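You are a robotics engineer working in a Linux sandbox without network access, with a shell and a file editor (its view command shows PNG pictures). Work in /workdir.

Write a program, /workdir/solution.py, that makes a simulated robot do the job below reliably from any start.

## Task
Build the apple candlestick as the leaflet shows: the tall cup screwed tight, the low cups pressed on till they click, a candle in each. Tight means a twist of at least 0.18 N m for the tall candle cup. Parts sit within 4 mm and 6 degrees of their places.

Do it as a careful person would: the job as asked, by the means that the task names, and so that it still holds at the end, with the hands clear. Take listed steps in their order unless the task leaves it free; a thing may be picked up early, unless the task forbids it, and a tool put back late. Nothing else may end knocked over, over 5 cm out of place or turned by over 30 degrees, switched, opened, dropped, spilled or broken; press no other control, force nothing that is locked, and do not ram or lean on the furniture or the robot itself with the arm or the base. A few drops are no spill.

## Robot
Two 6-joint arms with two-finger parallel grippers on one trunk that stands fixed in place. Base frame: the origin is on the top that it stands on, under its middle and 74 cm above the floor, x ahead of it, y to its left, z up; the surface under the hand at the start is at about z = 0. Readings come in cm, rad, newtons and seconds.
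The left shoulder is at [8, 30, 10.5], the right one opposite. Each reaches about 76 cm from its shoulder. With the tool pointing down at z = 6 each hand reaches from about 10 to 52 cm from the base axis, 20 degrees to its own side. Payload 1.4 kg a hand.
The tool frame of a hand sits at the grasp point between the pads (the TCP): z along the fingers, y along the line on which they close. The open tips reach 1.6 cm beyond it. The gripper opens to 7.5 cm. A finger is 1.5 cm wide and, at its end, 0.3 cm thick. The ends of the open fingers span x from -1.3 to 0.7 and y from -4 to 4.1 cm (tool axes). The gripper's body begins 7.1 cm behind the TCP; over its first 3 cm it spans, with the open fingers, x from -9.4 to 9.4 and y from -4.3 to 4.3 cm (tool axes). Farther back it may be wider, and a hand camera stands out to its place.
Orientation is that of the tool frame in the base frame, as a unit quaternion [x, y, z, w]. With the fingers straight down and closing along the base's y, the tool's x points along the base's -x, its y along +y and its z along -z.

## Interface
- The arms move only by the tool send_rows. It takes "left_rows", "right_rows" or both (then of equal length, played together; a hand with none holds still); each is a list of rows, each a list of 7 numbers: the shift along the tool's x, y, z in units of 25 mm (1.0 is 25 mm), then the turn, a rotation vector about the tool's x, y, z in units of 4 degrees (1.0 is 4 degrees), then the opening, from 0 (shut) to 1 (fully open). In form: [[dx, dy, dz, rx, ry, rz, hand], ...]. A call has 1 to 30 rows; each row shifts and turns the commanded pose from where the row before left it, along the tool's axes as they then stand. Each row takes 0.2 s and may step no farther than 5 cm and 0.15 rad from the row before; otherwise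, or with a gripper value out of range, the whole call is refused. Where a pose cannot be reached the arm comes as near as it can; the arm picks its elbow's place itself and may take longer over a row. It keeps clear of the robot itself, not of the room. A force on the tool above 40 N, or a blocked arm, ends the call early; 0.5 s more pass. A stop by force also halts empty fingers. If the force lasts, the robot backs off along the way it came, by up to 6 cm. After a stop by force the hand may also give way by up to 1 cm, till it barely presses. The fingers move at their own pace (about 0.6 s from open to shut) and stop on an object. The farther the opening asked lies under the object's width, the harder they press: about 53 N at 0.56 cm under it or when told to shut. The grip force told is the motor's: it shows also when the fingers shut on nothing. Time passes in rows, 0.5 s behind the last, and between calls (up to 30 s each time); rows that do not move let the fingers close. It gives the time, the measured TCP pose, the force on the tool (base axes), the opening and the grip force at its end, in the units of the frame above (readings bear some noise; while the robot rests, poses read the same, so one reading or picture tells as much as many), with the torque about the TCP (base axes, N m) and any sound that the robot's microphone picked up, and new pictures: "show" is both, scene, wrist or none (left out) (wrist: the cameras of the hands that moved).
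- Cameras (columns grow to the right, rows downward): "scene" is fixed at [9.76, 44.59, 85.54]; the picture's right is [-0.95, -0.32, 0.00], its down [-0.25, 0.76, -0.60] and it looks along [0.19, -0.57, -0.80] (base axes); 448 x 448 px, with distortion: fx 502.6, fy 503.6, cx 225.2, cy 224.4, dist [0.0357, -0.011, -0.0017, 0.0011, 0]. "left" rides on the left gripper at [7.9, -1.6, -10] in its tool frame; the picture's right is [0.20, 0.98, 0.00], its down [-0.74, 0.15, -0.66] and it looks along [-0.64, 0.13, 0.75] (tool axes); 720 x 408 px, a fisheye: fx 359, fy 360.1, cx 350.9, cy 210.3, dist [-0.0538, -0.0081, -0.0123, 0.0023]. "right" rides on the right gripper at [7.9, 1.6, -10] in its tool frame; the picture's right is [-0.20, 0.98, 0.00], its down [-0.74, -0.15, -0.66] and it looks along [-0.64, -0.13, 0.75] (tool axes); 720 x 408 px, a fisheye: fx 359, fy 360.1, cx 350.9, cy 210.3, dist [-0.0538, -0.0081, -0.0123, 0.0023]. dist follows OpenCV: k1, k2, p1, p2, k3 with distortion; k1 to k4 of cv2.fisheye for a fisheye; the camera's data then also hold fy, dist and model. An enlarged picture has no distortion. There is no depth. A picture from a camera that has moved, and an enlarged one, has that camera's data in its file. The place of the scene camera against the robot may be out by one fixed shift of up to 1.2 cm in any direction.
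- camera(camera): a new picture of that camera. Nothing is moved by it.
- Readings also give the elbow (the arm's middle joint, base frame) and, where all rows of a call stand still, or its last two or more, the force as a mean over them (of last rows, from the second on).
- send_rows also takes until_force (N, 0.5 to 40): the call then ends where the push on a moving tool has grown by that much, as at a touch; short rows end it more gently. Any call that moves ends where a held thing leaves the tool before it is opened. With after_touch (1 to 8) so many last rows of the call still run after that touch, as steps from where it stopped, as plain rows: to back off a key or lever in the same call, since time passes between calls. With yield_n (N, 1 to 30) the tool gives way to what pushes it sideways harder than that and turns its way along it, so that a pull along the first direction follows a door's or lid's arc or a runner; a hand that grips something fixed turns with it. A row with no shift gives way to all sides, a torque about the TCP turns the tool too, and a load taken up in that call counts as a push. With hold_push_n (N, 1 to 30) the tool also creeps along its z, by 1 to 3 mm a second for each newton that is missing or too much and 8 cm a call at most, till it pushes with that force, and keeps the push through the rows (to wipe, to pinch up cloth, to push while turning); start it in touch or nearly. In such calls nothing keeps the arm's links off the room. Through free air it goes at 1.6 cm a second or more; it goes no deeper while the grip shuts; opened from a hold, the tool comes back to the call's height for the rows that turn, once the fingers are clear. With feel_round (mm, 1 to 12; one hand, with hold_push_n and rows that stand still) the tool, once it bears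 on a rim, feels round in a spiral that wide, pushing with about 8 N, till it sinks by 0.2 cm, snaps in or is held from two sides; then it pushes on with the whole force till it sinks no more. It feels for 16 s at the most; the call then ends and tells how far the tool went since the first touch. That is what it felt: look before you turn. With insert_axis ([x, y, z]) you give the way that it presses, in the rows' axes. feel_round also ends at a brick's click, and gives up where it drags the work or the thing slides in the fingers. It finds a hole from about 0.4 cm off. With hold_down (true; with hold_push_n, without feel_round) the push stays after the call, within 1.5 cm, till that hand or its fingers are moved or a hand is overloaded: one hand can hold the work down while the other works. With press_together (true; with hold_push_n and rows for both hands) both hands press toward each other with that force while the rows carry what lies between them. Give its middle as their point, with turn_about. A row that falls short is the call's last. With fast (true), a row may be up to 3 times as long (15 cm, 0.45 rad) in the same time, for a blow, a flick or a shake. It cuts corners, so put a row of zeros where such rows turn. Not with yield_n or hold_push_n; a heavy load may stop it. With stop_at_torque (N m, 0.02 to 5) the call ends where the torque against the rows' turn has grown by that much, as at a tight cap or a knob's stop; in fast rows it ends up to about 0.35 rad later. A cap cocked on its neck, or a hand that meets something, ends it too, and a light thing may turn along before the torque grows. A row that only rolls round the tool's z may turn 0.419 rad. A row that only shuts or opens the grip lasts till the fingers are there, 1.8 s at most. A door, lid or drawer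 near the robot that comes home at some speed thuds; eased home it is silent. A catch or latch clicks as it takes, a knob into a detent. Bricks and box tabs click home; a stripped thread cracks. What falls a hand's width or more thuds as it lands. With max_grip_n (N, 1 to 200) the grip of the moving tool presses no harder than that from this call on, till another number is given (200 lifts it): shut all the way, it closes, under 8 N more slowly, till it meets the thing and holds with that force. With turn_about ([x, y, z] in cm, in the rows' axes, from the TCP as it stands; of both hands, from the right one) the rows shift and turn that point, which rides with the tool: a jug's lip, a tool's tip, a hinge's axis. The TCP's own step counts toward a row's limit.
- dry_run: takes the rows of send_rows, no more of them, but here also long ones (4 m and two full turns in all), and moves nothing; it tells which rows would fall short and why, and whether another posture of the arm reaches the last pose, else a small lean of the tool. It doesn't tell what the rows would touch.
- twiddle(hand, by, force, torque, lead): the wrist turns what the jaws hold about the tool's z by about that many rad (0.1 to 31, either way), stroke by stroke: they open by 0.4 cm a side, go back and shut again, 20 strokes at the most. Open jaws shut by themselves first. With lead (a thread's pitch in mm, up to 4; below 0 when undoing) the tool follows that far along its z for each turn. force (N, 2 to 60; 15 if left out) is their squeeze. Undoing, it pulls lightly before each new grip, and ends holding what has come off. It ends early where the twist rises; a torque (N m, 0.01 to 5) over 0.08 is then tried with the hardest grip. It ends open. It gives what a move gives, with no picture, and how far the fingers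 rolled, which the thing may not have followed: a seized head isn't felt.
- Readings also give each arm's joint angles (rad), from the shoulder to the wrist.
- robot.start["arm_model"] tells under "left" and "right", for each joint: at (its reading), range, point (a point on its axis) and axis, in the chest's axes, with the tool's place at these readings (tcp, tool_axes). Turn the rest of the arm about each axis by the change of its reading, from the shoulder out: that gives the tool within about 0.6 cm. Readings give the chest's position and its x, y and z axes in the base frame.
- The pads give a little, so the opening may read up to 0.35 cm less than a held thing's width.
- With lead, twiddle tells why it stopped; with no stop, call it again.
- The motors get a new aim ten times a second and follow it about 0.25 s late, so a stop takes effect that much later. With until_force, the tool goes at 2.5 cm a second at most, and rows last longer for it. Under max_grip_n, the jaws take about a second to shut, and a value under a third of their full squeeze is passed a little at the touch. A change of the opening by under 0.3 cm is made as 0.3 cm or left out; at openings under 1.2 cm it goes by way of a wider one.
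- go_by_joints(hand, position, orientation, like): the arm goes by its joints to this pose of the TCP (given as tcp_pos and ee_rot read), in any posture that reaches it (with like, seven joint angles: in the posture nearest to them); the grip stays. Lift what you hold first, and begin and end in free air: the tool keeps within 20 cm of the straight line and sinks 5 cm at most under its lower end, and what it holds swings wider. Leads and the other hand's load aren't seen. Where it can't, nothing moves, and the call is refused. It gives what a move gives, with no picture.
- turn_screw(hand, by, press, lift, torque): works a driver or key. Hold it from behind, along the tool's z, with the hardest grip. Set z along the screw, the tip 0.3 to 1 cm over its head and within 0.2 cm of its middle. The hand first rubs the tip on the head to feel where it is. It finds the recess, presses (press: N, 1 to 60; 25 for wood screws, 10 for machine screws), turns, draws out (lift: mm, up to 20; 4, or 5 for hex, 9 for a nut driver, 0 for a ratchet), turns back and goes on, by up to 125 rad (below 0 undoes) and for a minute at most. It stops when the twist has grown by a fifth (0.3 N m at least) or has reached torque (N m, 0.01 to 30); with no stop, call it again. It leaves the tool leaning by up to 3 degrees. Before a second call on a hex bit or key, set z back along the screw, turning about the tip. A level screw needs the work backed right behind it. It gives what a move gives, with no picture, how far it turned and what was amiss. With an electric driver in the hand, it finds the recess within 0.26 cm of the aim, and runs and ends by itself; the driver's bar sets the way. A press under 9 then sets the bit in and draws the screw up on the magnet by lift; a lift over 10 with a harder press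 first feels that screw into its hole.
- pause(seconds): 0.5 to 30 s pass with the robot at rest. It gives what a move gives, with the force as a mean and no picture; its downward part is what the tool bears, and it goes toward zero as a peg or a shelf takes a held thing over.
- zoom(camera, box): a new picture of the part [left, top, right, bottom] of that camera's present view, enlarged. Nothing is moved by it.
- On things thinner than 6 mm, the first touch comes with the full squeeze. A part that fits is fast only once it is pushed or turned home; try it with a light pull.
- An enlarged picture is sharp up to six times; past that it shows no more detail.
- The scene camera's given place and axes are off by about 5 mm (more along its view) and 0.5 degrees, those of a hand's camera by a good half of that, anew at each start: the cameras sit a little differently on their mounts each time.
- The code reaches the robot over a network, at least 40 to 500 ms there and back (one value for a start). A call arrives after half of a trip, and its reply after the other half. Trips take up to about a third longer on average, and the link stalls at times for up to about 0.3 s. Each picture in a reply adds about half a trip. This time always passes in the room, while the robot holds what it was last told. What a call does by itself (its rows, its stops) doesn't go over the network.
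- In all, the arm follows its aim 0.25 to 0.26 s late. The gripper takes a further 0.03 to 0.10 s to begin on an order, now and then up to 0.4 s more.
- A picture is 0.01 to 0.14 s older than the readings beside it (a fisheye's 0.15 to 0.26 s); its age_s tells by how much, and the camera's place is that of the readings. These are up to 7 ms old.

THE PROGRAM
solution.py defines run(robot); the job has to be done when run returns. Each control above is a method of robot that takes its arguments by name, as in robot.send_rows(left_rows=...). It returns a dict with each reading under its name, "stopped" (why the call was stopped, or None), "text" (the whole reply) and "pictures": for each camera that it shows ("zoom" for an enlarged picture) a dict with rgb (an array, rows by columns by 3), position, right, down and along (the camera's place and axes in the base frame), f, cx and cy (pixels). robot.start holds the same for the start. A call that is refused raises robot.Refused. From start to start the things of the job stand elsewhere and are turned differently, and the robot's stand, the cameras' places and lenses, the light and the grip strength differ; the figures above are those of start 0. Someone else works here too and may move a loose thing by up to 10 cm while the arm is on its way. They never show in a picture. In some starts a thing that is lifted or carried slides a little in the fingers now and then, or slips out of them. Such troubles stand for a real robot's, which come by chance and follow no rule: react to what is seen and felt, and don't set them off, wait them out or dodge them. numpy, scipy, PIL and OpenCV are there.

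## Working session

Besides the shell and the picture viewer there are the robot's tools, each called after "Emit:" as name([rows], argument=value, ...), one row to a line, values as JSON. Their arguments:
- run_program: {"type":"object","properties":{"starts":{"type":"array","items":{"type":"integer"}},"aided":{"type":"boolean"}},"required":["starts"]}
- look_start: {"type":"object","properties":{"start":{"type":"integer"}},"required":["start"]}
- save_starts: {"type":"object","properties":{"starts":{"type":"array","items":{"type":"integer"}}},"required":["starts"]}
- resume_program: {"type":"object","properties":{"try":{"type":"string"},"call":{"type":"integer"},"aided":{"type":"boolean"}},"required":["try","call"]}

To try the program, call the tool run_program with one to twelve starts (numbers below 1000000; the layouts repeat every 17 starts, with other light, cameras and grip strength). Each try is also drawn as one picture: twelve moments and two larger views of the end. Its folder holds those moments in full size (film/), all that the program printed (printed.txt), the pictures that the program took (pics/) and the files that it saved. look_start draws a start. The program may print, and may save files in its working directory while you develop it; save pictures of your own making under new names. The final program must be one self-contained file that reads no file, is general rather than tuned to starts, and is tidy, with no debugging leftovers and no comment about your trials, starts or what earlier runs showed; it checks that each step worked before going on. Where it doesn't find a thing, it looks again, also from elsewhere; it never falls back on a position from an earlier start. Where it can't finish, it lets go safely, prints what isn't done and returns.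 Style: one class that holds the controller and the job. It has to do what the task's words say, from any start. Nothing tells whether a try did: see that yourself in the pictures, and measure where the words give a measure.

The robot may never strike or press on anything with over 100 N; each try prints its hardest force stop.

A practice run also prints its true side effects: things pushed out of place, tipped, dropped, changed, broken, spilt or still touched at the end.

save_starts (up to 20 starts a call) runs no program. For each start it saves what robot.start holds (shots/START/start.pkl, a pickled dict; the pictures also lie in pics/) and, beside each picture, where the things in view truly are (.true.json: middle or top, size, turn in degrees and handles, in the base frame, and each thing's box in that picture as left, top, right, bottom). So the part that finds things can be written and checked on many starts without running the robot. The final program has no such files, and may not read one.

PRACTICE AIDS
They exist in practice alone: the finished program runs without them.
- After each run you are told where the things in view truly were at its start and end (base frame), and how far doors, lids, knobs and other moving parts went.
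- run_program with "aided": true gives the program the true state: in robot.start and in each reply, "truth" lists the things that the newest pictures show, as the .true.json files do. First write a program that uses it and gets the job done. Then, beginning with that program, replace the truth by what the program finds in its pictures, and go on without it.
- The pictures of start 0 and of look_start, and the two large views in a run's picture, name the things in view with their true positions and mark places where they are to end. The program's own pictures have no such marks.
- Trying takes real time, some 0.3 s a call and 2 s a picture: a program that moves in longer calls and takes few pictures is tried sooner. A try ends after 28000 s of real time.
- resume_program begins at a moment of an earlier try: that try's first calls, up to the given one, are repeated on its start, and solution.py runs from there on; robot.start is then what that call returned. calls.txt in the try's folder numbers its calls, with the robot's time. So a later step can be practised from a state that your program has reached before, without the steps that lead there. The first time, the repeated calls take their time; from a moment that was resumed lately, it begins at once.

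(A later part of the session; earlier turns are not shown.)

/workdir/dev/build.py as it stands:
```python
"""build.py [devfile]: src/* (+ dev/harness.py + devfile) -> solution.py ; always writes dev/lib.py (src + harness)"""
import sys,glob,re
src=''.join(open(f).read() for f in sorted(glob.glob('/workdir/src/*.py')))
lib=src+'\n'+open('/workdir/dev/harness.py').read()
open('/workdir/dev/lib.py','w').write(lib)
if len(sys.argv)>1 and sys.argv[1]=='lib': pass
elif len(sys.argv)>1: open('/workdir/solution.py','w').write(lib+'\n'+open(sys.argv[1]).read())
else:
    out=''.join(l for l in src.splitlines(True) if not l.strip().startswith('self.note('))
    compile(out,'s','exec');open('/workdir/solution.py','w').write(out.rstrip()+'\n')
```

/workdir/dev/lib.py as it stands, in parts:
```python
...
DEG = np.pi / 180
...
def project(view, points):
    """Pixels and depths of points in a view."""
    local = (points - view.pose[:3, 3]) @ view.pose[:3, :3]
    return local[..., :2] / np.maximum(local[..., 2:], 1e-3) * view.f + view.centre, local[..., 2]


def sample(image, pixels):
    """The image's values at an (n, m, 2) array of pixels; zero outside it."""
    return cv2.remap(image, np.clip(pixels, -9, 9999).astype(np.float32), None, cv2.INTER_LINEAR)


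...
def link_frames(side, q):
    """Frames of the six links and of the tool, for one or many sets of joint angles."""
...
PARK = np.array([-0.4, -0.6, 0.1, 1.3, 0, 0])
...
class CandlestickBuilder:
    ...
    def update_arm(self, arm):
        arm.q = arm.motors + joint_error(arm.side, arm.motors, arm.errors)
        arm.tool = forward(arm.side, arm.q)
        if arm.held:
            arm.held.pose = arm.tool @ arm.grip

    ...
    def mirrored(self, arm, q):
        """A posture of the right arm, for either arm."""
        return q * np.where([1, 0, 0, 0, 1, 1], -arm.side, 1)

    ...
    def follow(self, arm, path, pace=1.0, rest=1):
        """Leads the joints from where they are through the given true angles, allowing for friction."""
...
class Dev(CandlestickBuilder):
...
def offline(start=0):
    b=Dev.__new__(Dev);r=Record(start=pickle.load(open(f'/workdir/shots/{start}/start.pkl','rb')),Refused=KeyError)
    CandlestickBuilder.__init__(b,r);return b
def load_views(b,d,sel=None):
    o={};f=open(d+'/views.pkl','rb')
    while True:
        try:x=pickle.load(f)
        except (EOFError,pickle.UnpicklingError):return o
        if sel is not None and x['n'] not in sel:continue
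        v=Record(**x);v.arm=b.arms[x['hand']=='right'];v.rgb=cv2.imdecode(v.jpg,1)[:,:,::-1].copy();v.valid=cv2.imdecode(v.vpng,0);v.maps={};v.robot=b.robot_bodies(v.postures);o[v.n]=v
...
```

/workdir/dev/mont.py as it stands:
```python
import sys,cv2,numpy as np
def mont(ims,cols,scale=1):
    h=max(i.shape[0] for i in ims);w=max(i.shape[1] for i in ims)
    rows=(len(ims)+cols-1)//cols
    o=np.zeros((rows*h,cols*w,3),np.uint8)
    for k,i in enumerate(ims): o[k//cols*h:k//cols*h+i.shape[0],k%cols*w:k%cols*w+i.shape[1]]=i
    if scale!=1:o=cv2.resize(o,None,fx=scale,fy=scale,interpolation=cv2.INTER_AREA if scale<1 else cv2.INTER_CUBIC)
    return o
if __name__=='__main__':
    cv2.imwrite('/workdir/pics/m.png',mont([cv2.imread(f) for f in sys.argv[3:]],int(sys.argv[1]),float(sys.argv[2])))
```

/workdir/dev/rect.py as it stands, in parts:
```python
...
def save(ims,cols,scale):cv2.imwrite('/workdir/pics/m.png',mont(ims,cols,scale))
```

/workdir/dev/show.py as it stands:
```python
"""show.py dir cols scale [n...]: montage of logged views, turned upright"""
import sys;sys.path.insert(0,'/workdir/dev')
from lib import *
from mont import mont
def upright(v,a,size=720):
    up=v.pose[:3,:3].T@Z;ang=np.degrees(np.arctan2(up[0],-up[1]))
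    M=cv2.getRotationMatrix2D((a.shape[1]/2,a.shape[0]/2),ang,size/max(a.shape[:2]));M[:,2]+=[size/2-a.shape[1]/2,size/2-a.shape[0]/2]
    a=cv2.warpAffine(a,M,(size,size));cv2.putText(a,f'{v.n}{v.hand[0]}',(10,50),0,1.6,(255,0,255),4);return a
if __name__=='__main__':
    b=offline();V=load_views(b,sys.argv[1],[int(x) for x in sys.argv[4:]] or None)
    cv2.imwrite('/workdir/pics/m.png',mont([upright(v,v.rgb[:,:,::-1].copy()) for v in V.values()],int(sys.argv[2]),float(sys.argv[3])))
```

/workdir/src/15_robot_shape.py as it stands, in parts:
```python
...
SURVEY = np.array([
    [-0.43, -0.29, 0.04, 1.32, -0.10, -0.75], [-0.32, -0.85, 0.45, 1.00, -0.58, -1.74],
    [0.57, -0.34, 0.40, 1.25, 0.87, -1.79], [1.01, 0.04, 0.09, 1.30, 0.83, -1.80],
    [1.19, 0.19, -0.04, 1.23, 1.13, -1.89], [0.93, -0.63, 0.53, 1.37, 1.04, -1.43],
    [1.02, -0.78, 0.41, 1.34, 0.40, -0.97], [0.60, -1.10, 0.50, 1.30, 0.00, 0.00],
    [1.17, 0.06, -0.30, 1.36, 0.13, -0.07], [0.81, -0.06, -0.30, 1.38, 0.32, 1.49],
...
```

Emit:
run_program(starts=[0,1,2,3,4,7,8,9,10,12,14,15])

```text
start 0: the program ran to its end; ended at 189 s after 62 calls; force stops 0; side effects: none; picture: runs/011_start0/film.png
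truly, at the start (base frame, cm): candlestick foot middle [38.0, -3.0, 9.1], turned -90.0 degrees; red apple bead middle [26.5, 28.7, 3.5], turned -170.0 degrees; long candle arm middle [44.5, 17.0, 2.5], turned -90.0 degrees; yellow apple bead middle [23.3, 7.4, 3.5], turned -91.0 degrees; short candle arm middle [37.5, 17.0, 2.5], turned -90.0 degrees; short candle middle [38.5, -17.0, 6.2], turned -90.0 degrees; short candle middle [38.5, -22.5, 6.2], turned -90.0 degrees; short candle middle [38.5, -28.2, 6.2], turned -92.0 degrees; short candle middle [44.5, -19.7, 6.2], turned -90.0 degrees; short candle middle [44.5, -25.2, 6.2], turned -90.0 degrees; tall candle cup middle [20.6, -1.5, 1.7], turned 106.0 degrees; low candle cup middle [33.0, -14.5, 2.9], turned -90.0 degrees; low candle cup middle [33.0, -21.5, 2.9], turned -90.0 degrees; low candle cup middle [23.1, -29.3, 2.9], turned 159.0 degrees; low candle cup middle [23.7, -20.6, 2.9], turned -54.0 degrees; candlestick work board middle [36.0, -3.0, 1.5], turned -90.0 degrees
truly, at the end (base frame, cm): candlestick foot middle [38.0, -3.0, 9.1], turned -90.0 degrees; red apple bead middle [26.5, 28.7, 3.5], turned -170.0 degrees; long candle arm middle [44.5, 17.0, 2.5], turned -90.0 degrees; yellow apple bead middle [23.3, 7.4, 3.5], turned -91.0 degrees; short candle arm middle [37.5, 17.0, 2.5], turned -90.0 degrees; short candle middle [38.5, -17.0, 6.2], turned -90.0 degrees; short candle middle [38.5, -22.5, 6.2], turned -90.0 degrees; short candle middle [38.5, -28.0, 6.2], turned -92.0 degrees; short candle middle [44.5, -19.7, 6.2], turned -90.0 degrees; short candle middle [44.5, -25.2, 6.2], turned -90.0 degrees; tall candle cup middle [20.6, -1.5, 1.7], turned 106.0 degrees; low candle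 cup middle [33.0, -14.5, 2.9], turned -90.0 degrees; low candle cup middle [33.0, -21.5, 2.9], turned -90.0 degrees; low candle cup middle [23.1, -29.3, 2.9], turned 159.0 degrees; low candle cup middle [23.7, -20.6, 2.9], turned -54.0 degrees; candlestick work board middle [36.0, -3.0, 1.5], turned -90.0 degrees

start 1: the program ran to its end; ended at 193 s after 62 calls; force stops 0; side effects: none; picture: runs/011_start1/film.png
truly, at the start (base frame, cm): candlestick foot middle [38.0, -3.0, 9.1], turned -90.0 degrees; red apple bead middle [27.8, 24.4, 3.5], turned 93.0 degrees; long candle arm middle [44.5, 17.0, 2.5], turned -90.0 degrees; yellow apple bead middle [23.2, 10.9, 3.5], turned -153.0 degrees; short candle arm middle [37.5, 17.0, 2.5], turned -90.0 degrees; short candle middle [38.5, -17.0, 6.2], turned -90.0 degrees; short candle middle [38.5, -22.5, 6.2], turned -90.0 degrees; short candle middle [38.5, -28.0, 6.2], turned -94.0 degrees; short candle middle [44.5, -19.7, 6.2], turned -90.0 degrees; short candle middle [44.5, -25.2, 6.2], turned -90.0 degrees; tall candle cup middle [24.6, -30.9, 2.9], turned 57.0 degrees; low candle cup middle [33.0, -14.5, 2.9], turned -90.0 degrees; low candle cup middle [33.0, -21.5, 2.9], turned -90.0 degrees; low candle cup middle [26.8, -17.2, 2.9], turned -54.0 degrees; low candle cup middle [25.9, -8.3, 2.9], turned 136.0 degrees; candlestick work board middle [36.0, -3.0, 1.5], turned -90.0 degrees
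truly, at the end (base frame, cm): candlestick foot middle [38.0, -3.0, 9.1], turned -90.0 degrees; red apple bead middle [27.8, 24.4, 3.5], turned 93.0 degrees; long candle arm middle [44.5, 17.0, 2.5], turned -90.0 degrees; yellow apple bead middle [23.2, 10.9, 3.5], turned -153.0 degrees; short candle arm middle [37.5, 17.0, 2.5], turned -90.0 degrees; short candle middle [38.5, -17.0, 6.2], turned -90.0 degrees; short candle middle [38.5, -22.5, 6.2], turned -90.0 degrees; short candle middle [38.5, -28.1, 6.2], turned -94.0 degrees; short candle middle [44.5, -19.7, 6.2], turned -90.0 degrees; short candle middle [44.5, -25.2, 6.2], turned -90.0 degrees; tall candle cup middle [24.6, -30.9, 2.9], turned 57.0 degrees; low candle cup middle [33.0, -14.5, 2.9], turned -90.0 degrees; low candle cup middle [33.0, -21.5, 2.9], turned -90.0 degrees; low candle cup middle [26.8, -17.2, 2.9], turned -54.0 degrees; low candle cup middle [25.9, -8.3, 2.9], turned 136.0 degrees

start 2: the program ran to its end; ended at 179 s after 62 calls; force stops 0; side effects: none; picture: runs/011_start2/film.png
truly, at the start (base frame, cm): candlestick foot middle [32.6, 2.0, 9.1], turned -88.0 degrees; red apple bead middle [3.3, 10.9, 2.6], turned -142.0 degrees; long candle arm middle [38.5, 22.2, 2.5], turned -88.0 degrees; yellow apple bead middle [25.3, 17.3, 3.5], turned -14.0 degrees; short candle arm middle [31.5, 22.0, 2.5], turned -88.0 degrees; short candle middle [33.5, -11.9, 6.2], turned -88.0 degrees; short candle middle [33.7, -17.4, 6.2], turned -88.0 degrees; short candle middle [33.9, -22.9, 6.2], turned -88.0 degrees; short candle middle [39.6, -14.5, 6.2], turned -88.0 degrees; short candle middle [39.8, -19.9, 6.2], turned -88.0 degrees; tall candle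 cup middle [19.9, 1.1, 2.9], turned 149.0 degrees; low candle cup middle [28.0, -9.6, 2.9], turned -88.0 degrees; low candle cup middle [28.2, -16.6, 2.9], turned -88.0 degrees; low candle cup middle [16.8, -24.8, 1.8], turned -101.0 degrees; low candle cup middle [33.0, -31.6, 1.8], turned -171.0 degrees; candlestick work board middle [30.6, 2.0, 1.5], turned -88.0 degrees
truly, at the end (base frame, cm): candlestick foot middle [32.6, 2.0, 9.1], turned -88.0 degrees; long candle arm middle [38.5, 22.2, 2.5], turned -88.0 degrees; yellow apple bead middle [25.3, 17.3, 3.5], turned -14.0 degrees; short candle arm middle [31.5, 22.0, 2.5], turned -88.0 degrees; short candle middle [33.5, -11.9, 6.2], turned -88.0 degrees; short candle middle [33.7, -17.4, 6.2], turned -88.0 degrees; short candle middle [33.9, -22.9, 6.2], turned -88.0 degrees; short candle middle [39.6, -14.5, 6.2], turned -88.0 degrees; short candle middle [39.8, -19.9, 6.2], turned -88.0 degrees; tall candle cup middle [19.9, 1.1, 2.9], turned 149.0 degrees; low candle cup middle [28.0, -9.6, 2.9], turned -88.0 degrees; low candle cup middle [28.2, -16.6, 2.9], turned -88.0 degrees; low candle cup middle [16.8, -24.8, 1.8], turned -101.0 degrees; low candle cup middle [33.0, -31.6, 1.8], turned -171.0 degrees

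start 3: the program ran to its end; ended at 168 s after 62 calls; force stops 0; side effects: none; picture: runs/011_start3/film.png
truly, at the start (base frame, cm): candlestick foot middle [38.0, 2.0, 9.1], turned -90.0 degrees; red apple bead middle [30.0, 27.3, 3.5], turned -166.0 degrees; long candle arm middle [44.5, 22.0, 2.5], turned -90.0 degrees; yellow apple bead middle [13.8, -10.1, 2.3], turned -121.0 degrees; short candle arm middle [37.5, 22.0, 2.5], turned -90.0 degrees; short candle middle [38.5, -12.0, 6.2], turned -90.0 degrees; short candle middle [38.5, -17.5, 6.2], turned -90.0 degrees; short candle middle [38.5, -23.0, 6.2], turned -90.0 degrees; short candle middle [44.5, -14.7, 6.2], turned -90.0 degrees; short candle middle [44.5, -20.2, 6.2], turned -90.0 degrees; tall candle cup middle [47.0, -24.5, 2.9], turned 105.0 degrees; low candle cup middle [34.0, -11.0, 2.9], turned 87.0 degrees; low candle cup middle [33.0, -16.5, 2.9], turned -90.0 degrees; low candle cup middle [23.1, 6.6, 2.9], turned -40.0 degrees; low candle cup middle [24.5, -26.3, 2.9], turned -98.0 degrees; candlestick work board middle [36.0, 2.0, 1.5], turned -90.0 degrees
truly, at the end (base frame, cm): candlestick foot middle [38.0, 2.0, 9.1], turned -90.0 degrees; red apple bead middle [30.0, 27.3, 3.5], turned -166.0 degrees; long candle arm middle [44.5, 22.0, 2.5], turned -90.0 degrees; yellow apple bead middle [13.8, -10.1, 2.3], turned -121.0 degrees; short candle arm middle [37.5, 22.0, 2.5], turned -90.0 degrees; short candle middle [38.5, -12.0, 6.2], turned -90.0 degrees; short candle middle [38.5, -17.5, 6.2], turned -90.0 degrees; short candle middle [38.5, -23.0, 6.2], turned -90.0 degrees; short candle middle [44.5, -14.7, 6.2], turned -90.0 degrees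; short candle middle [44.5, -20.2, 6.2], turned -90.0 degrees; tall candle cup middle [47.0, -24.5, 2.9], turned 105.0 degrees; low candle cup middle [34.0, -11.0, 2.9], turned 87.0 degrees; low candle cup middle [33.0, -16.5, 2.9], turned -90.0 degrees; low candle cup middle [23.1, 6.6, 2.9], turned -40.0 degrees; low candle cup middle [24.5, -26.3, 2.9], turned -98.0 degrees

start 4: the program ran to its end; ended at 176 s after 62 calls; force stops 0; side effects: none; picture: runs/011_start4/film.png
truly, at the start (base frame, cm): candlestick foot middle [37.8, 3.4, 9.1], turned -89.0 degrees; red apple bead middle [24.2, 34.7, 3.5], turned 37.0 degrees; long candle arm middle [44.0, 23.5, 2.5], turned -89.0 degrees; yellow apple bead middle [25.0, 19.6, 3.5], turned -94.0 degrees; short candle arm middle [37.0, 23.3, 2.5], turned -89.0 degrees; short candle middle [38.5, -10.6, 6.2], turned -89.0 degrees; short candle middle [38.6, -16.1, 6.2], turned -89.0 degrees; short candle middle [38.7, -21.6, 6.2], turned -89.0 degrees; short candle middle [44.5, -13.2, 6.2], turned -89.0 degrees; short candle middle [44.6, -18.7, 6.2], turned -89.0 degrees; tall candle cup middle [26.9, -30.3, 2.4], turned -70.0 degrees; low candle cup middle [33.0, -8.2, 2.9], turned -89.0 degrees; low candle cup middle [33.1, -15.2, 2.9], turned -89.0 degrees; low candle cup middle [27.2, -15.0, 2.9], turned 120.0 degrees; low candle cup middle [21.4, 1.6, 1.7], turned -173.0 degrees; candlestick work board middle [35.8, 3.3, 1.5], turned -89.0 degrees
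truly, at the end (base frame, cm): candlestick foot middle [37.8, 3.4, 9.1], turned -89.0 degrees; red apple bead middle [24.2, 34.7, 3.5], turned 37.0 degrees; long candle arm middle [44.0, 23.5, 2.5], turned -89.0 degrees; yellow apple bead middle [25.0, 19.6, 3.5], turned -94.0 degrees; short candle arm middle [37.0, 23.3, 2.5], turned -89.0 degrees; short candle middle [38.5, -10.6, 6.2], turned -89.0 degrees; short candle middle [38.6, -16.1, 6.2], turned -89.0 degrees; short candle middle [38.7, -21.6, 6.2], turned -89.0 degrees; short candle middle [44.5, -13.2, 6.2], turned -89.0 degrees; short candle middle [44.6, -18.7, 6.2], turned -89.0 degrees; tall candle cup middle [26.9, -30.3, 2.4], turned -70.0 degrees; low candle cup middle [33.0, -8.2, 2.9], turned -89.0 degrees; low candle cup middle [33.1, -15.2, 2.9], turned -89.0 degrees; low candle cup middle [27.2, -15.0, 2.9], turned 120.0 degrees; low candle cup middle [21.4, 1.6, 1.7], turned -173.0 degrees

start 7: the program ran to its end; ended at 151 s after 52 calls; force stops 0; side effects: none; picture: runs/011_start7/film.png
truly, at the start (base frame, cm): candlestick foot middle [33.0, 7.0, 9.1], turned -90.0 degrees; red apple bead middle [23.3, 35.9, 3.5], turned -65.0 degrees; long candle arm middle [39.5, 27.0, 2.5], turned -90.0 degrees; yellow apple bead middle [10.2, 1.1, 2.3], turned -55.0 degrees; short candle arm middle [32.5, 27.0, 2.5], turned -90.0 degrees; short candle middle [33.5, -7.0, 6.2], turned -90.0 degrees; short candle middle [33.5, -12.5, 6.2], turned -90.0 degrees; short candle middle [33.5, -18.0, 6.2], turned -90.0 degrees; short candle middle [39.5, -9.7, 6.2], turned -90.0 degrees; short candle middle [39.5, -15.2, 6.2], turned -90.0 degrees; tall candle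 cup middle [15.6, -30.0, 1.7], turned 4.0 degrees; low candle cup middle [28.0, -4.5, 2.9], turned -90.0 degrees; low candle cup middle [28.0, -11.5, 2.9], turned -90.0 degrees; low candle cup middle [13.7, -17.2, 1.7], turned 105.0 degrees; low candle cup middle [16.3, -6.5, 1.7], turned -164.0 degrees; candlestick work board middle [31.0, 7.0, 1.5], turned -90.0 degrees
truly, at the end (base frame, cm): candlestick foot middle [33.0, 7.0, 9.1], turned -90.0 degrees; red apple bead middle [23.3, 35.9, 3.5], turned -65.0 degrees; long candle arm middle [39.5, 27.0, 2.5], turned -90.0 degrees; yellow apple bead middle [10.2, 1.1, 2.3], turned -55.0 degrees; short candle arm middle [32.5, 27.0, 2.5], turned -90.0 degrees; short candle middle [33.5, -7.0, 6.2], turned -90.0 degrees; short candle middle [33.5, -12.5, 6.2], turned -90.0 degrees; short candle middle [33.5, -18.0, 6.2], turned -90.0 degrees; short candle middle [39.5, -9.7, 6.2], turned -90.0 degrees; short candle middle [39.5, -15.2, 6.2], turned -90.0 degrees; tall candle cup middle [15.6, -30.0, 1.7], turned 4.0 degrees; low candle cup middle [28.0, -4.5, 2.9], turned -90.0 degrees; low candle cup middle [28.0, -11.5, 2.9], turned -90.0 degrees; low candle cup middle [16.3, -6.5, 1.7], turned -164.0 degrees; candlestick work board middle [31.0, 7.0, 1.5], turned -90.0 degrees

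  File "solution.py", line 961, in guarded
    try:f()
        ~^^
  File "solution.py", line 974, in job
    b.follow(a,b.mirrored(a,q),rest=3);V.append(b.wide_view(a))
    ~~~~~~~~^^^^^^^^^^^^^^^^^^^^^^^^^^
  File "solution.py", line 609, in follow
    self.play(arm, commands, rest)
    ~~~~~~~~~^^^^^^^^^^^^^^^^^^^^^
  File "solution.py", line 590, in play
    raise Setback(f"the {arm.name} arm stopped short: {reply['stopped'] or 'out of reach'}")
<run_path>.Setback: the right arm stopped short: stopped in row 28 (right hand): the arm was blocked; the commanded pose is now the measured one

start 8: the program ran to its end; ended at 176 s after 62 calls; force stops 0; side effects: none; picture: runs/011_start8/film.png
truly, at the start (base frame, cm): candlestick foot middle [38.0, -3.0, 9.1], turned -90.0 degrees; red apple bead middle [25.0, 19.5, 3.5], turned -115.0 degrees; long candle arm middle [44.5, 17.0, 2.5], turned -90.0 degrees; yellow apple bead middle [28.5, 12.0, 3.5], turned -90.0 degrees; short candle arm middle [37.5, 17.0, 2.5], turned -90.0 degrees; short candle middle [38.5, -17.0, 6.2], turned -90.0 degrees; short candle middle [38.5, -22.5, 6.2], turned -90.0 degrees; short candle middle [38.5, -27.9, 6.2], turned -90.0 degrees; short candle middle [44.5, -19.7, 6.2], turned -90.0 degrees; short candle middle [44.5, -25.2, 6.2], turned -90.0 degrees; tall candle cup middle [25.0, -5.6, 2.9], turned -38.0 degrees; low candle cup middle [33.0, -14.5, 2.9], turned -90.0 degrees; low candle cup middle [33.0, -21.5, 2.9], turned -90.0 degrees; low candle cup middle [27.2, 4.8, 2.9], turned -150.0 degrees; low candle cup middle [20.9, -23.2, 1.7], turned 9.0 degrees; candlestick work board middle [36.0, -3.0, 1.5], turned -90.0 degrees
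truly, at the end (base frame, cm): candlestick foot middle [38.0, -3.0, 9.1], turned -90.0 degrees; red apple bead middle [25.0, 19.5, 3.5], turned -115.0 degrees; long candle arm middle [44.5, 17.0, 2.5], turned -90.0 degrees; yellow apple bead middle [28.5, 12.0, 3.5], turned -90.0 degrees; short candle arm middle [37.5, 17.0, 2.5], turned -90.0 degrees; short candle middle [38.5, -17.0, 6.2], turned -90.0 degrees; short candle middle [38.5, -22.5, 6.2], turned -90.0 degrees; short candle middle [38.6, -28.0, 6.2], turned -90.0 degrees; short candle middle [44.5, -19.7, 6.2], turned -90.0 degrees; short candle middle [44.5, -25.2, 6.2], turned -90.0 degrees; low candle cup middle [33.0, -14.5, 2.9], turned -90.0 degrees; low candle cup middle [33.0, -21.5, 2.9], turned -90.0 degrees; low candle cup middle [27.2, 4.8, 2.9], turned -150.0 degrees; low candle cup middle [20.9, -23.2, 1.7], turned 9.0 degrees

start 9: the program ran to its end; ended at 166 s after 62 calls; force stops 0; side effects: none; picture: runs/011_start9/film.png
truly, at the start (base frame, cm): candlestick foot middle [33.3, -8.3, 9.1], turned -7.0 degrees; red apple bead middle [27.2, 19.4, 3.5], turned 31.0 degrees; long candle arm middle [44.5, 12.0, 2.5], turned -90.0 degrees; yellow apple bead middle [14.0, 7.5, 2.3], turned -156.0 degrees; short candle arm middle [37.5, 12.0, 2.5], turned -90.0 degrees; short candle middle [38.5, -22.0, 6.2], turned -90.0 degrees; short candle middle [38.5, -27.4, 6.2], turned -90.0 degrees; short candle middle [38.5, -33.0, 6.2], turned -90.0 degrees; short candle middle [44.5, -24.7, 6.2], turned -90.0 degrees; short candle middle [44.5, -30.2, 6.2], turned -90.0 degrees; tall candle cup middle [44.0, -35.0, 2.9], turned 125.0 degrees; low candle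 cup middle [45.8, -17.8, 2.9], turned -68.0 degrees; low candle cup middle [33.1, -28.0, 2.9], turned -13.0 degrees; low candle cup middle [21.8, -33.4, 1.7], turned 82.0 degrees; low candle cup middle [28.9, -20.7, 2.9], turned 38.0 degrees; candlestick work board middle [36.0, -8.0, 1.5], turned -90.0 degrees
truly, at the end (base frame, cm): candlestick foot middle [33.3, -8.3, 9.1], turned -7.0 degrees; red apple bead middle [27.2, 19.4, 3.5], turned 31.0 degrees; long candle arm middle [44.5, 12.0, 2.5], turned -90.0 degrees; yellow apple bead middle [14.0, 7.5, 2.3], turned -156.0 degrees; short candle arm middle [37.5, 12.0, 2.5], turned -90.0 degrees; short candle middle [38.5, -22.0, 6.2], turned -90.0 degrees; short candle middle [38.5, -27.5, 6.2], turned -90.0 degrees; short candle middle [38.5, -33.0, 6.2], turned -90.0 degrees; short candle middle [44.5, -24.7, 6.2], turned -90.0 degrees; short candle middle [44.5, -30.2, 6.2], turned -90.0 degrees; tall candle cup middle [44.0, -35.0, 2.9], turned 125.0 degrees; low candle cup middle [45.8, -17.8, 2.9], turned -68.0 degrees; low candle cup middle [33.1, -28.0, 2.9], turned -13.0 degrees; low candle cup middle [21.8, -33.4, 1.7], turned 82.0 degrees; low candle cup middle [28.9, -20.7, 2.9], turned 38.0 degrees; candlestick work board middle [36.0, -8.0, 1.5], turned -90.0 degrees

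start 10: the program ran to its end; ended at 175 s after 62 calls; force stops 0; side effects: none; picture: runs/011_start10/film.png
truly, at the start (base frame, cm): candlestick foot middle [37.9, 2.7, 9.1], turned -89.0 degrees; red apple bead middle [22.4, 33.0, 3.5], turned 3.0 degrees; long candle arm middle [43.9, 22.8, 2.5], turned -89.0 degrees; yellow apple bead middle [13.8, 9.6, 2.3], turned 150.0 degrees; short candle arm middle [36.9, 22.7, 2.5], turned -89.0 degrees; short candle middle [38.7, -11.3, 6.2], turned -89.0 degrees; short candle middle [38.8, -16.8, 6.2], turned -89.0 degrees; short candle middle [38.9, -22.3, 6.2], turned -89.0 degrees; short candle middle [44.7, -13.8, 6.2], turned -89.0 degrees; short candle middle [44.9, -19.3, 6.2], turned -89.0 degrees; tall candle cup middle [42.0, -28.1, 2.9], turned -155.0 degrees; low candle cup middle [45.8, -8.5, 2.9], turned -57.0 degrees; low candle cup middle [33.8, -9.0, 2.9], turned 36.0 degrees; low candle cup middle [19.7, 2.3, 1.7], turned -38.0 degrees; low candle cup middle [21.7, -18.6, 1.9], turned -159.0 degrees; candlestick work board middle [35.9, 2.7, 1.5], turned -89.0 degrees
truly, at the end (base frame, cm): candlestick foot middle [37.9, 2.7, 9.1], turned -89.0 degrees; red apple bead middle [22.4, 33.0, 3.5], turned 3.0 degrees; long candle arm middle [43.9, 22.8, 2.5], turned -89.0 degrees; yellow apple bead middle [13.8, 9.6, 2.3], turned 150.0 degrees; short candle arm middle [36.9, 22.7, 2.5], turned -89.0 degrees; short candle middle [38.7, -11.3, 6.2], turned -89.0 degrees; short candle middle [38.8, -16.8, 6.2], turned -89.0 degrees; short candle middle [38.9, -22.3, 6.2], turned -89.0 degrees; short candle middle [44.7, -13.8, 6.2], turned -89.0 degrees; short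 candle middle [44.9, -19.3, 6.2], turned -89.0 degrees; tall candle cup middle [42.0, -28.1, 2.9], turned -155.0 degrees; low candle cup middle [45.8, -8.5, 2.9], turned -57.0 degrees; low candle cup middle [33.8, -9.0, 2.9], turned 36.0 degrees; low candle cup middle [19.7, 2.3, 1.7], turned -38.0 degrees; low candle cup middle [21.7, -18.6, 1.9], turned -159.0 degrees

start 12: the program ran to its end; ended at 174 s after 62 calls; force stops 0; side effects: none; picture: runs/011_start12/film.png
truly, at the start (base frame, cm): candlestick foot middle [33.0, -3.0, 9.1], turned -90.0 degrees; red apple bead middle [26.6, 27.4, 3.5], turned 98.0 degrees; long candle arm middle [39.5, 17.0, 2.5], turned -90.0 degrees; yellow apple bead middle [13.4, 17.3, 2.6], turned -99.0 degrees; short candle arm middle [32.5, 17.0, 2.5], turned -90.0 degrees; short candle middle [33.5, -17.0, 6.2], turned -90.0 degrees; short candle middle [33.5, -22.5, 6.2], turned -90.0 degrees; short candle middle [33.5, -28.0, 6.2], turned -90.0 degrees; short candle middle [39.5, -19.7, 6.2], turned -90.0 degrees; short candle middle [39.5, -25.0, 6.2], turned -90.0 degrees; tall candle cup middle [25.3, -27.7, 2.9], turned -163.0 degrees; low candle cup middle [28.0, -14.5, 2.9], turned -90.0 degrees; low candle cup middle [28.0, -21.5, 2.9], turned -90.0 degrees; low candle cup middle [16.8, -31.9, 1.7], turned 27.0 degrees; low candle cup middle [21.9, 1.1, 2.9], turned 38.0 degrees; candlestick work board middle [31.0, -3.0, 1.5], turned -90.0 degrees
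truly, at the end (base frame, cm): candlestick foot middle [33.0, -3.0, 9.1], turned -90.0 degrees; red apple bead middle [26.6, 27.4, 3.5], turned 98.0 degrees; long candle arm middle [39.5, 17.0, 2.5], turned -90.0 degrees; yellow apple bead middle [13.4, 17.3, 2.6], turned -99.0 degrees; short candle arm middle [32.5, 17.0, 2.5], turned -90.0 degrees; short candle middle [33.5, -17.0, 6.2], turned -90.0 degrees; short candle middle [33.5, -22.5, 6.2], turned -90.0 degrees; short candle middle [33.5, -28.0, 6.2], turned -90.0 degrees; short candle middle [39.5, -19.7, 6.2], turned -90.0 degrees; short candle middle [39.5, -25.2, 6.2], turned -91.0 degrees; tall candle cup middle [25.3, -27.7, 2.9], turned -163.0 degrees; low candle cup middle [28.0, -14.5, 2.9], turned -90.0 degrees; low candle cup middle [28.0, -21.5, 2.9], turned -90.0 degrees; low candle cup middle [16.8, -31.9, 1.7], turned 27.0 degrees; low candle cup middle [21.9, 1.1, 2.9], turned 38.0 degrees; candlestick work board middle [31.0, -3.0, 1.5], turned -90.0 degrees

start 14: the program ran to its end; ended at 166 s after 62 calls; force stops 0; side effects: none; picture: runs/011_start14/film.png
truly, at the start (base frame, cm): candlestick foot middle [33.0, 7.0, 9.1], turned -90.0 degrees; red apple bead middle [16.0, 37.9, 2.6], turned 11.0 degrees; long candle arm middle [43.4, 6.6, 2.5], turned 89.0 degrees; yellow apple bead middle [10.1, 14.5, 2.3], turned -100.0 degrees; short candle arm middle [32.5, 27.0, 2.5], turned -90.0 degrees; short candle middle [33.5, -7.0, 6.2], turned -90.0 degrees; short candle middle [33.5, -12.5, 6.2], turned -90.0 degrees; short candle middle [33.5, -18.0, 6.2], turned -90.0 degrees; short candle middle [39.5, -9.7, 6.2], turned -90.0 degrees; short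 candle middle [39.5, -15.2, 6.2], turned -90.0 degrees; tall candle cup middle [35.7, -24.0, 2.9], turned 14.0 degrees; low candle cup middle [28.0, -4.5, 2.9], turned -90.0 degrees; low candle cup middle [28.0, -11.5, 2.9], turned -90.0 degrees; low candle cup middle [16.3, -3.4, 1.8], turned -48.0 degrees; low candle cup middle [16.7, -15.1, 1.7], turned -50.0 degrees; candlestick leaflet middle [57.4, 15.2, 13.3], turned -93.0 degrees
truly, at the end (base frame, cm): candlestick foot middle [33.0, 7.0, 9.1], turned -90.0 degrees; red apple bead middle [16.0, 37.9, 2.6], turned 11.0 degrees; long candle arm middle [43.4, 6.6, 2.5], turned 89.0 degrees; yellow apple bead middle [10.1, 14.5, 2.3], turned -100.0 degrees; short candle arm middle [32.5, 27.0, 2.5], turned -90.0 degrees; short candle middle [33.5, -7.0, 6.2], turned -90.0 degrees; short candle middle [33.5, -12.5, 6.2], turned -90.0 degrees; short candle middle [33.5, -18.0, 6.2], turned -90.0 degrees; short candle middle [39.5, -9.7, 6.2], turned -90.0 degrees; short candle middle [39.5, -15.2, 6.2], turned -90.0 degrees; tall candle cup middle [35.7, -24.0, 2.9], turned 14.0 degrees; low candle cup middle [28.0, -4.5, 2.9], turned -90.0 degrees; low candle cup middle [16.3, -3.4, 1.8], turned -48.0 degrees; candlestick work board middle [31.0, 7.0, 1.5], turned -90.0 degrees

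start 15: the program ran to its end; ended at 188 s after 62 calls; force stops 0; side effects: none; picture: runs/011_start15/film.png
truly, at the start (base frame, cm): candlestick foot middle [28.0, -3.0, 9.1], turned -90.0 degrees; red apple bead middle [18.4, 14.9, 3.5], turned -126.0 degrees; long candle arm middle [34.5, 17.0, 2.5], turned -90.0 degrees; yellow apple bead middle [14.7, 4.3, 3.5], turned -26.0 degrees; short candle arm middle [27.5, 17.0, 2.5], turned -90.0 degrees; short candle middle [28.5, -17.0, 6.2], turned -90.0 degrees; short candle middle [28.5, -22.5, 6.2], turned -90.0 degrees; short candle middle [28.5, -28.0, 6.2], turned -90.0 degrees; short candle middle [34.5, -19.7, 6.2], turned -90.0 degrees; short candle middle [34.5, -25.2, 6.2], turned -90.0 degrees; tall candle cup middle [23.8, -33.4, 2.9], turned -6.0 degrees; low candle cup middle [23.0, -14.5, 2.9], turned -90.0 degrees; low candle cup middle [34.3, -13.8, 2.9], turned 164.0 degrees; low candle cup middle [14.8, -8.6, 2.9], turned 120.0 degrees; low candle cup middle [35.0, -32.3, 2.9], turned 22.0 degrees; candlestick leaflet middle [55.0, -8.8, 13.3], turned -97.0 degrees
truly, at the end (base frame, cm): candlestick foot middle [28.0, -3.0, 9.1], turned -90.0 degrees; red apple bead middle [18.4, 14.9, 3.5], turned -126.0 degrees; long candle arm middle [34.5, 17.0, 2.5], turned -90.0 degrees; yellow apple bead middle [14.7, 4.3, 3.5], turned -26.0 degrees; short candle arm middle [27.5, 17.0, 2.5], turned -90.0 degrees; short candle middle [28.5, -17.0, 6.2], turned -90.0 degrees; short candle middle [28.5, -22.5, 6.2], turned -90.0 degrees; short candle middle [28.5, -28.0, 6.2], turned -90.0 degrees; short candle middle [34.5, -19.7, 6.2], turned -90.0 degrees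; short candle middle [34.5, -25.2, 6.2], turned -90.0 degrees; tall candle cup middle [23.8, -33.4, 2.9], turned -6.0 degrees; low candle cup middle [23.0, -14.5, 2.9], turned -90.0 degrees; low candle cup middle [34.3, -13.8, 2.9], turned 164.0 degrees; low candle cup middle [14.8, -8.6, 2.9], turned 120.0 degrees; low candle cup middle [35.0, -32.3, 2.9], turned 22.0 degrees
```

```bash
cd /workdir; grep -h "True$\|False$" runs/011_start*/log.txt | tr '\n' ' '; tail -4 runs/011_start7/calls.txt | cut -c1-200; head -5 runs/011_start7/log.txt | cut -c1-300; ls runs/011_start7/film; python3 - <<'E'
import pickle,glob,numpy as np
np.set_printoptions(precision=2,suppress=True,linewidth=200)
E=np.array([e for f in glob.glob('/workdir/runs/011*/cal.pkl') for e in pickle.load(open(f,'rb'))[0]]);E[:,:11]*=57.3
print(E.mean(0),E.std(0),abs(E).max(0),sep='\n')
E
```

```text
[62 189s 224r] True [62 193s 225r] True [62 175s 217r] True [62 174s 248r] True [62 166s 213r] True [62 188s 222r] True [62 179s 215r] True [62 168s 204r] True [62 176s 222r] True [62 176s 228r] True [62 166s 204r] True 49 138.1 s camera
50 143.8 s send_rows
51 144.1 s camera
52 151.2 s send_rows
[52 151s 184r]   TEXT stops so far: 1
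[52 151s 184r]   TEXT stopped in row 28 (right hand): the arm was blocked; the commanded pose is now the measured one
[52 151s 184r] Traceback (most recent call last):
  File "solution.py", line 961, in guarded
    try:f()
00_0s.png
01_14s.png
02_27s.png
03_44s.png
04_55s.png
05_68s.png
06_74s.png
07_86s.png
08_99s.png
09_119s.png
10_138s.png
11_151s.png
[-0.18 -0.08 -0.18  0.39 -0.24 -0.37  0.09  0.05 -0.13  0.02  0.    0.04  0.01 -0.22]
[1.59 0.39 0.54 2.24 1.42 2.81 0.02 0.15 0.21 0.14 0.12 0.16 0.14 0.37]
[3.48 0.81 1.29 4.65 2.85 6.82 0.13 0.3  0.47 0.35 0.26 0.33 0.33 0.88]
```

View /workdir/runs/011_start7/film.png

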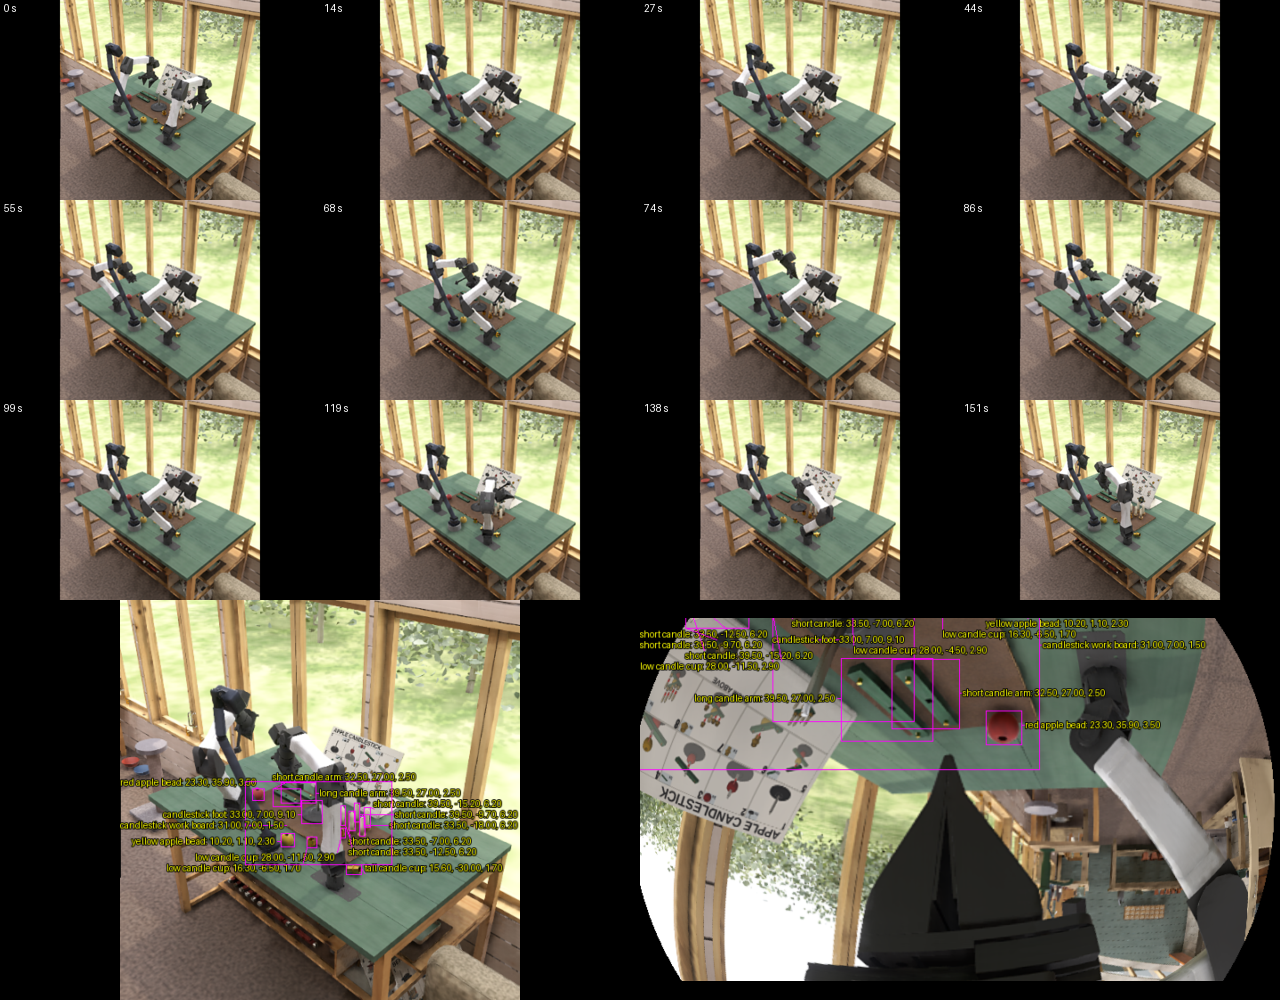

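```bash
cd /workdir; cat > dev/t4.py <<'E'
def run(robot):
    b=Dev(robot);R=b.arms[1];R.opening=0
    print(robot.start['text'][-420:]);print(R.motors,SURVEY[8],R.force,R.torque)
    for k in (8,7,8):
        try:b.follow(R,SURVEY[k],rest=3)
        except Setback as e:print(e)
        print((R.motors-SURVEY[k])/DEG,R.force)
E
python3 dev/build.py dev/t4.py; python3 - <<'E'
import pickle
for s in range(17):print(s,[round(x) for x in pickle.load(open(f'/workdir/shots/{s}/start.pkl','rb'))['pictures']['scene']['position']],end='; ')
E
```

```text
0 [10, 45, 86]; 1 [-18, 61, 106]; 2 [-11, 42, 81]; 3 [10, -4, 102]; 4 [5, 48, 85]; 5 [-14, -31, 90]; 6 [1, 21, 99]; 7 [-102, -133, 122]; 8 [-31, 67, 90]; 9 [-27, -77, 101]; 10 [-13, 69, 112]; 11 [-28, -42, 69]; 12 [-33, 68, 95]; 13 [-27, -43, 62]; 14 [-19, -42, 77]; 15 [-16, 46, 78]; 16 [-22, 57, 59]; 
```

Emit:
resume_program(try="011_start7", call=52)

```text
start 7: the program ran to its end; ended at 167 s after 4 calls; force stops 0; side effects: none; picture: runs/012_start7/film.png
truly, at the start (base frame, cm): candlestick foot middle [33.0, 7.0, 9.1], turned -90.0 degrees; red apple bead middle [23.3, 35.9, 3.5], turned -65.0 degrees; long candle arm middle [39.5, 27.0, 2.5], turned -90.0 degrees; yellow apple bead middle [10.2, 1.1, 2.3], turned -55.0 degrees; short candle arm middle [32.5, 27.0, 2.5], turned -90.0 degrees; short candle middle [33.5, -7.0, 6.2], turned -90.0 degrees; short candle middle [33.5, -12.5, 6.2], turned -90.0 degrees; short candle middle [33.5, -18.0, 6.2], turned -90.0 degrees; short candle middle [39.5, -9.7, 6.2], turned -90.0 degrees; short candle middle [39.5, -15.2, 6.2], turned -90.0 degrees; tall candle cup middle [15.6, -30.0, 1.7], turned 4.0 degrees; low candle cup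 middle [28.0, -4.5, 2.9], turned -90.0 degrees; low candle cup middle [28.0, -11.5, 2.9], turned -90.0 degrees; low candle cup middle [13.7, -17.2, 1.7], turned 105.0 degrees; low candle cup middle [16.3, -6.5, 1.7], turned -164.0 degrees; candlestick work board middle [31.0, 7.0, 1.5], turned -90.0 degrees
truly, at the end (base frame, cm): candlestick foot middle [33.0, 7.0, 9.1], turned -90.0 degrees; red apple bead middle [23.3, 35.9, 3.5], turned -65.0 degrees; long candle arm middle [39.5, 27.0, 2.5], turned -90.0 degrees; yellow apple bead middle [10.2, 1.1, 2.3], turned -55.0 degrees; short candle arm middle [32.5, 27.0, 2.5], turned -90.0 degrees; short candle middle [33.5, -7.0, 6.2], turned -90.0 degrees; short candle middle [33.5, -12.5, 6.2], turned -90.0 degrees; short candle middle [33.5, -18.0, 6.2], turned -90.0 degrees; short candle middle [39.5, -9.7, 6.2], turned -90.0 degrees; short candle middle [39.5, -15.2, 6.2], turned -90.0 degrees; tall candle cup middle [15.6, -30.0, 1.7], turned 4.0 degrees; low candle cup middle [28.0, -4.5, 2.9], turned -90.0 degrees; low candle cup middle [28.0, -11.5, 2.9], turned -90.0 degrees; low candle cup middle [16.3, -6.5, 1.7], turned -164.0 degrees; candlestick work board middle [31.0, 7.0, 1.5], turned -90.0 degrees; candlestick leaflet middle [59.7, 8.4, 13.3], turned -90.0 degrees
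gripper_width: 0.0
right_grasp_force: 39.9
right_joint angles: [1.206, 0.054, 0.0, 1.265, 1.363, 1.738, -0.07]
right_elbow: [7.21, -26.8, 36.9]
right joints allow a turn about the tool's z of: [2.269, -2.094]
chest position: [0.01, -0.0, 10.51]
chest axes: [[1.0, 0.0, 0.0], [0.0, 1.0, 0.0], [0.0, 0.0, 1.0]]
stops so far: 1
stopped in row 28 (right hand): the arm was blocked; the commanded pose is now the measured one
[ 1.21  0.05 -0.31  1.36  0.17 -0.07] [ 1.17  0.06 -0.3   1.36  0.13 -0.07] [-0.7 -0.4  0.2] [-0.01  0.01 -0.04]
[ 0.   -0.09 -0.57 -0.06  0.16  0.14] [ 0.   0.3 -0.3]
[-1.35  0.01 -0.19 -0.69 -2.42 -0.33] [ 0.5 -0.1  0.9]
[ 1.12 -0.49 -0.05 -0.21  1.16  0.1 ] [-0.1 -1.7 -0.8]
```

```bash
cd /workdir; python3 - <<'E'
import sys,glob;sys.path.insert(0,'dev')
from lib import *
np.set_printoptions(precision=1)
b=offline()
for d in sorted(glob.glob('runs/011*')):
    V=list(load_views(b,d).values())
    e=np.array([b.mirrored(v.arm,v.motors)-SURVEY[k%13] for k,v in enumerate(V)])/DEG
    sg=np.sign(np.diff(np.vstack([PARK,SURVEY]),axis=0));sg=np.vstack([sg,sg])[:len(e)]
    print(d[9:],'over',(e*sg).mean(0),'max',abs(e).max(0),abs(e).argmax(0))
    if d.endswith('t7'):print(e[:,[0,4]].T)
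E
```

```text
start0 over [ 0.4  0.   0.   0.2  0.2 -0. ] max [6.4 0.6 0.8 1.4 5.3 4.1] [20 18  9 19 20 20]
start1 over [ 0.3  0.  -0.   0.1  0.2 -0. ] max [4.8 0.8 0.7 1.3 3.8 2.6] [20 17  9  6 20 20]
start10 over [ 0.4  0.  -0.   0.1  0.3 -0. ] max [6.  0.7 0.7 1.2 4.8 3.8] [ 7  3 22 24  7  7]
start12 over [ 0.2  0.1 -0.   0.2  0.1  0.1] max [2.4 0.9 0.7 1.2 1.8 1.1] [ 7  4  3 19  7 24]
start14 over [ 0.1  0.1  0.   0.3 -0.   0. ] max [1.1 0.8 0.7 1.3 1.1 1. ] [ 7 23  5 19  7  2]
start15 over [ 0.   0.1  0.1  0.1 -0.1  0.2] max [3.2 0.8 0.6 1.1 2.5 2.2] [20 18  4 18 20 20]
start2 over [ 0.2  0.1  0.1  0.1  0.  -0. ] max [4.8 0.6 0.9 0.8 4.  2.9] [20  1 17 11 20 20]
start3 over [-0.4  0.   0.1  0.1 -0.4  0.4] max [6.2 0.6 0.8 0.9 4.7 4.3] [ 7 24 17 19  7  7]
start4 over [ 0.1  0.1  0.   0.2 -0.1  0.1] max [2.  0.6 0.6 1.3 2.  1.1] [20 18 22 24 20 20]
start7 over [-0.   0.   0.1  0.  -0.1  0.4] max [2.4 0.5 1.  2.2 1.3 2.6] [20 11  9 18 20 20]
[[-0.4  0.2  0.   0.   0.  -0.1  0.3  0.5  0.  -0.1  0.   0.2 -0.2 -0.4  0.4  0.1  0.1  0.  -0.   0.6  2.4]
 [-0.3 -0.2 -0.2  0.4 -0.   0.  -0.1  0.5  0.5  0.2  0.3  0.3 -0.2  0.1  0.2 -0.5  0.1 -0.3 -0.  -0.2  1.3]]
start8 over [ 0.4  0.  -0.   0.2  0.2 -0.1] max [5.3 0.6 0.6 0.8 4.3 2. ] [20  4  9 23 20 20]
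start9 over [ 0.3  0.   0.   0.1 -0.   0.1] max [3.7 0.9 1.1 0.7 3.1 1.9] [20  8 17 23 20 20]
```

```bash
cd /workdir; python3 - <<'E'
import sys,glob,json;sys.path.insert(0,'dev')
from lib import *
F=link_frames(-1,np.vstack([SURVEY,PARK]));print(norm(F[:,4,:2,3]-[6,-30],axis=1))
E
cat >> dev/rect.py <<'E'
def survey(s):
    import glob
    d=glob.glob(f'/workdir/runs/*_start{s}/cal.pkl')[0];b=offline(s%17);E,P,b.landmarks=pickle.load(open(d,'rb'))
    for a,e in zip(b.arms,E):a.errors=e
    V=list(load_views(b,os.path.dirname(d)).values())[:len(P)]
    for v,p in zip(V,P):v.pose=p
    for a in b.arms:a.motors=b.mirrored(a,PARK);a.width=0;b.update_arm(a)
    return b,V
STARTS=[0,1,2,3,4,8,9,10,12,14,15]
E
python3 - <<'E'
import sys,glob,json;sys.path.insert(0,'dev')
from rect import *
ims=[]
G=np.stack(np.meshgrid(np.arange(70,-15,-.25),np.arange(70,-70,-.25),[1.2],indexing='ij'),-1)[:,:,0]
import warnings;warnings.simplefilter('ignore')
for s in STARTS:
    b,V=survey(s);S=[]
    for v in V:
        p,d=project(v,G);S.append(np.where((sample(v.valid,p)>0)[...,None],sample(v.rgb,p),np.nan).astype(np.float32))
    S=np.array(S);o=[]
    for h in (S[:13,::3,::3],S[13:,::3,::3]):
        m=np.nanmedian(h,0).reshape(-1,3);o+=[np.median(m[m[:,1]>m[:,0]*1.1],0),np.median(m[m[:,1]<m[:,0]*.9],0)]
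    print(s,*o)
    if s in(2,9,14,15):
        im=np.nan_to_num(np.nanmedian(S,0)).astype(np.uint8)[:,:,::-1].copy()
        for l in b.landmarks[b.landmarks[:,2]>4]:cv2.circle(im,(int((70-l[1])*4),int((70-l[0])*4)),1,(255,0,255))
        ims.append(im)
save(ims,2,1)
E
```

```text
[20.26  8.5  19.92 29.17 33.51 12.42  8.29  0.96 29.18 25.11 31.36 13.14 10.69 10.87]
0 [ 99. 121. 104.] [102.   83.   70.5] [ 94. 116. 100.] [99.  81.5 67. ]
1 [102. 128. 118.] [105.   87.   78.5] [ 94.5 118.5 102. ] [99.5 83.  69. ]
2 [ 80. 103.  91.] [80. 66. 56.] [ 97. 117. 102.] [99. 81. 69.]
3 [ 97.  123.  106.5] [99. 82. 68.] [104.  125.5 107. ] [110.5  90.5  75.5]
4 [ 93. 117. 102.] [98. 82. 69.] [ 85. 107.  93.] [92.5 78.  65. ]
8 [ 90. 111.  94.] [93.  75.  61.5] [100.5 125.5 107. ] [103.  85.  70.]
9 [ 86.5 110.   95. ] [93.  77.5 65. ] [ 97. 121. 106.] [101.   84.5  72.5]
10 [ 98. 119.  99.] [101.5  82.   66. ] [101.5 124.  103. ] [106.  87.  71.]
12 [ 91.5 110.5  93.5] [98. 79. 65.] [ 97.5 114.   97. ] [100.5  81.   66.5]
14 [102.  121.5 101.5] [106.   83.5  68. ] [ 94. 114.  97.] [94.5 77.  63. ]
15 [ 92. 107.  87.] [94. 72. 56.] [ 92. 113.  95.] [89.5 72.  57. ]
```

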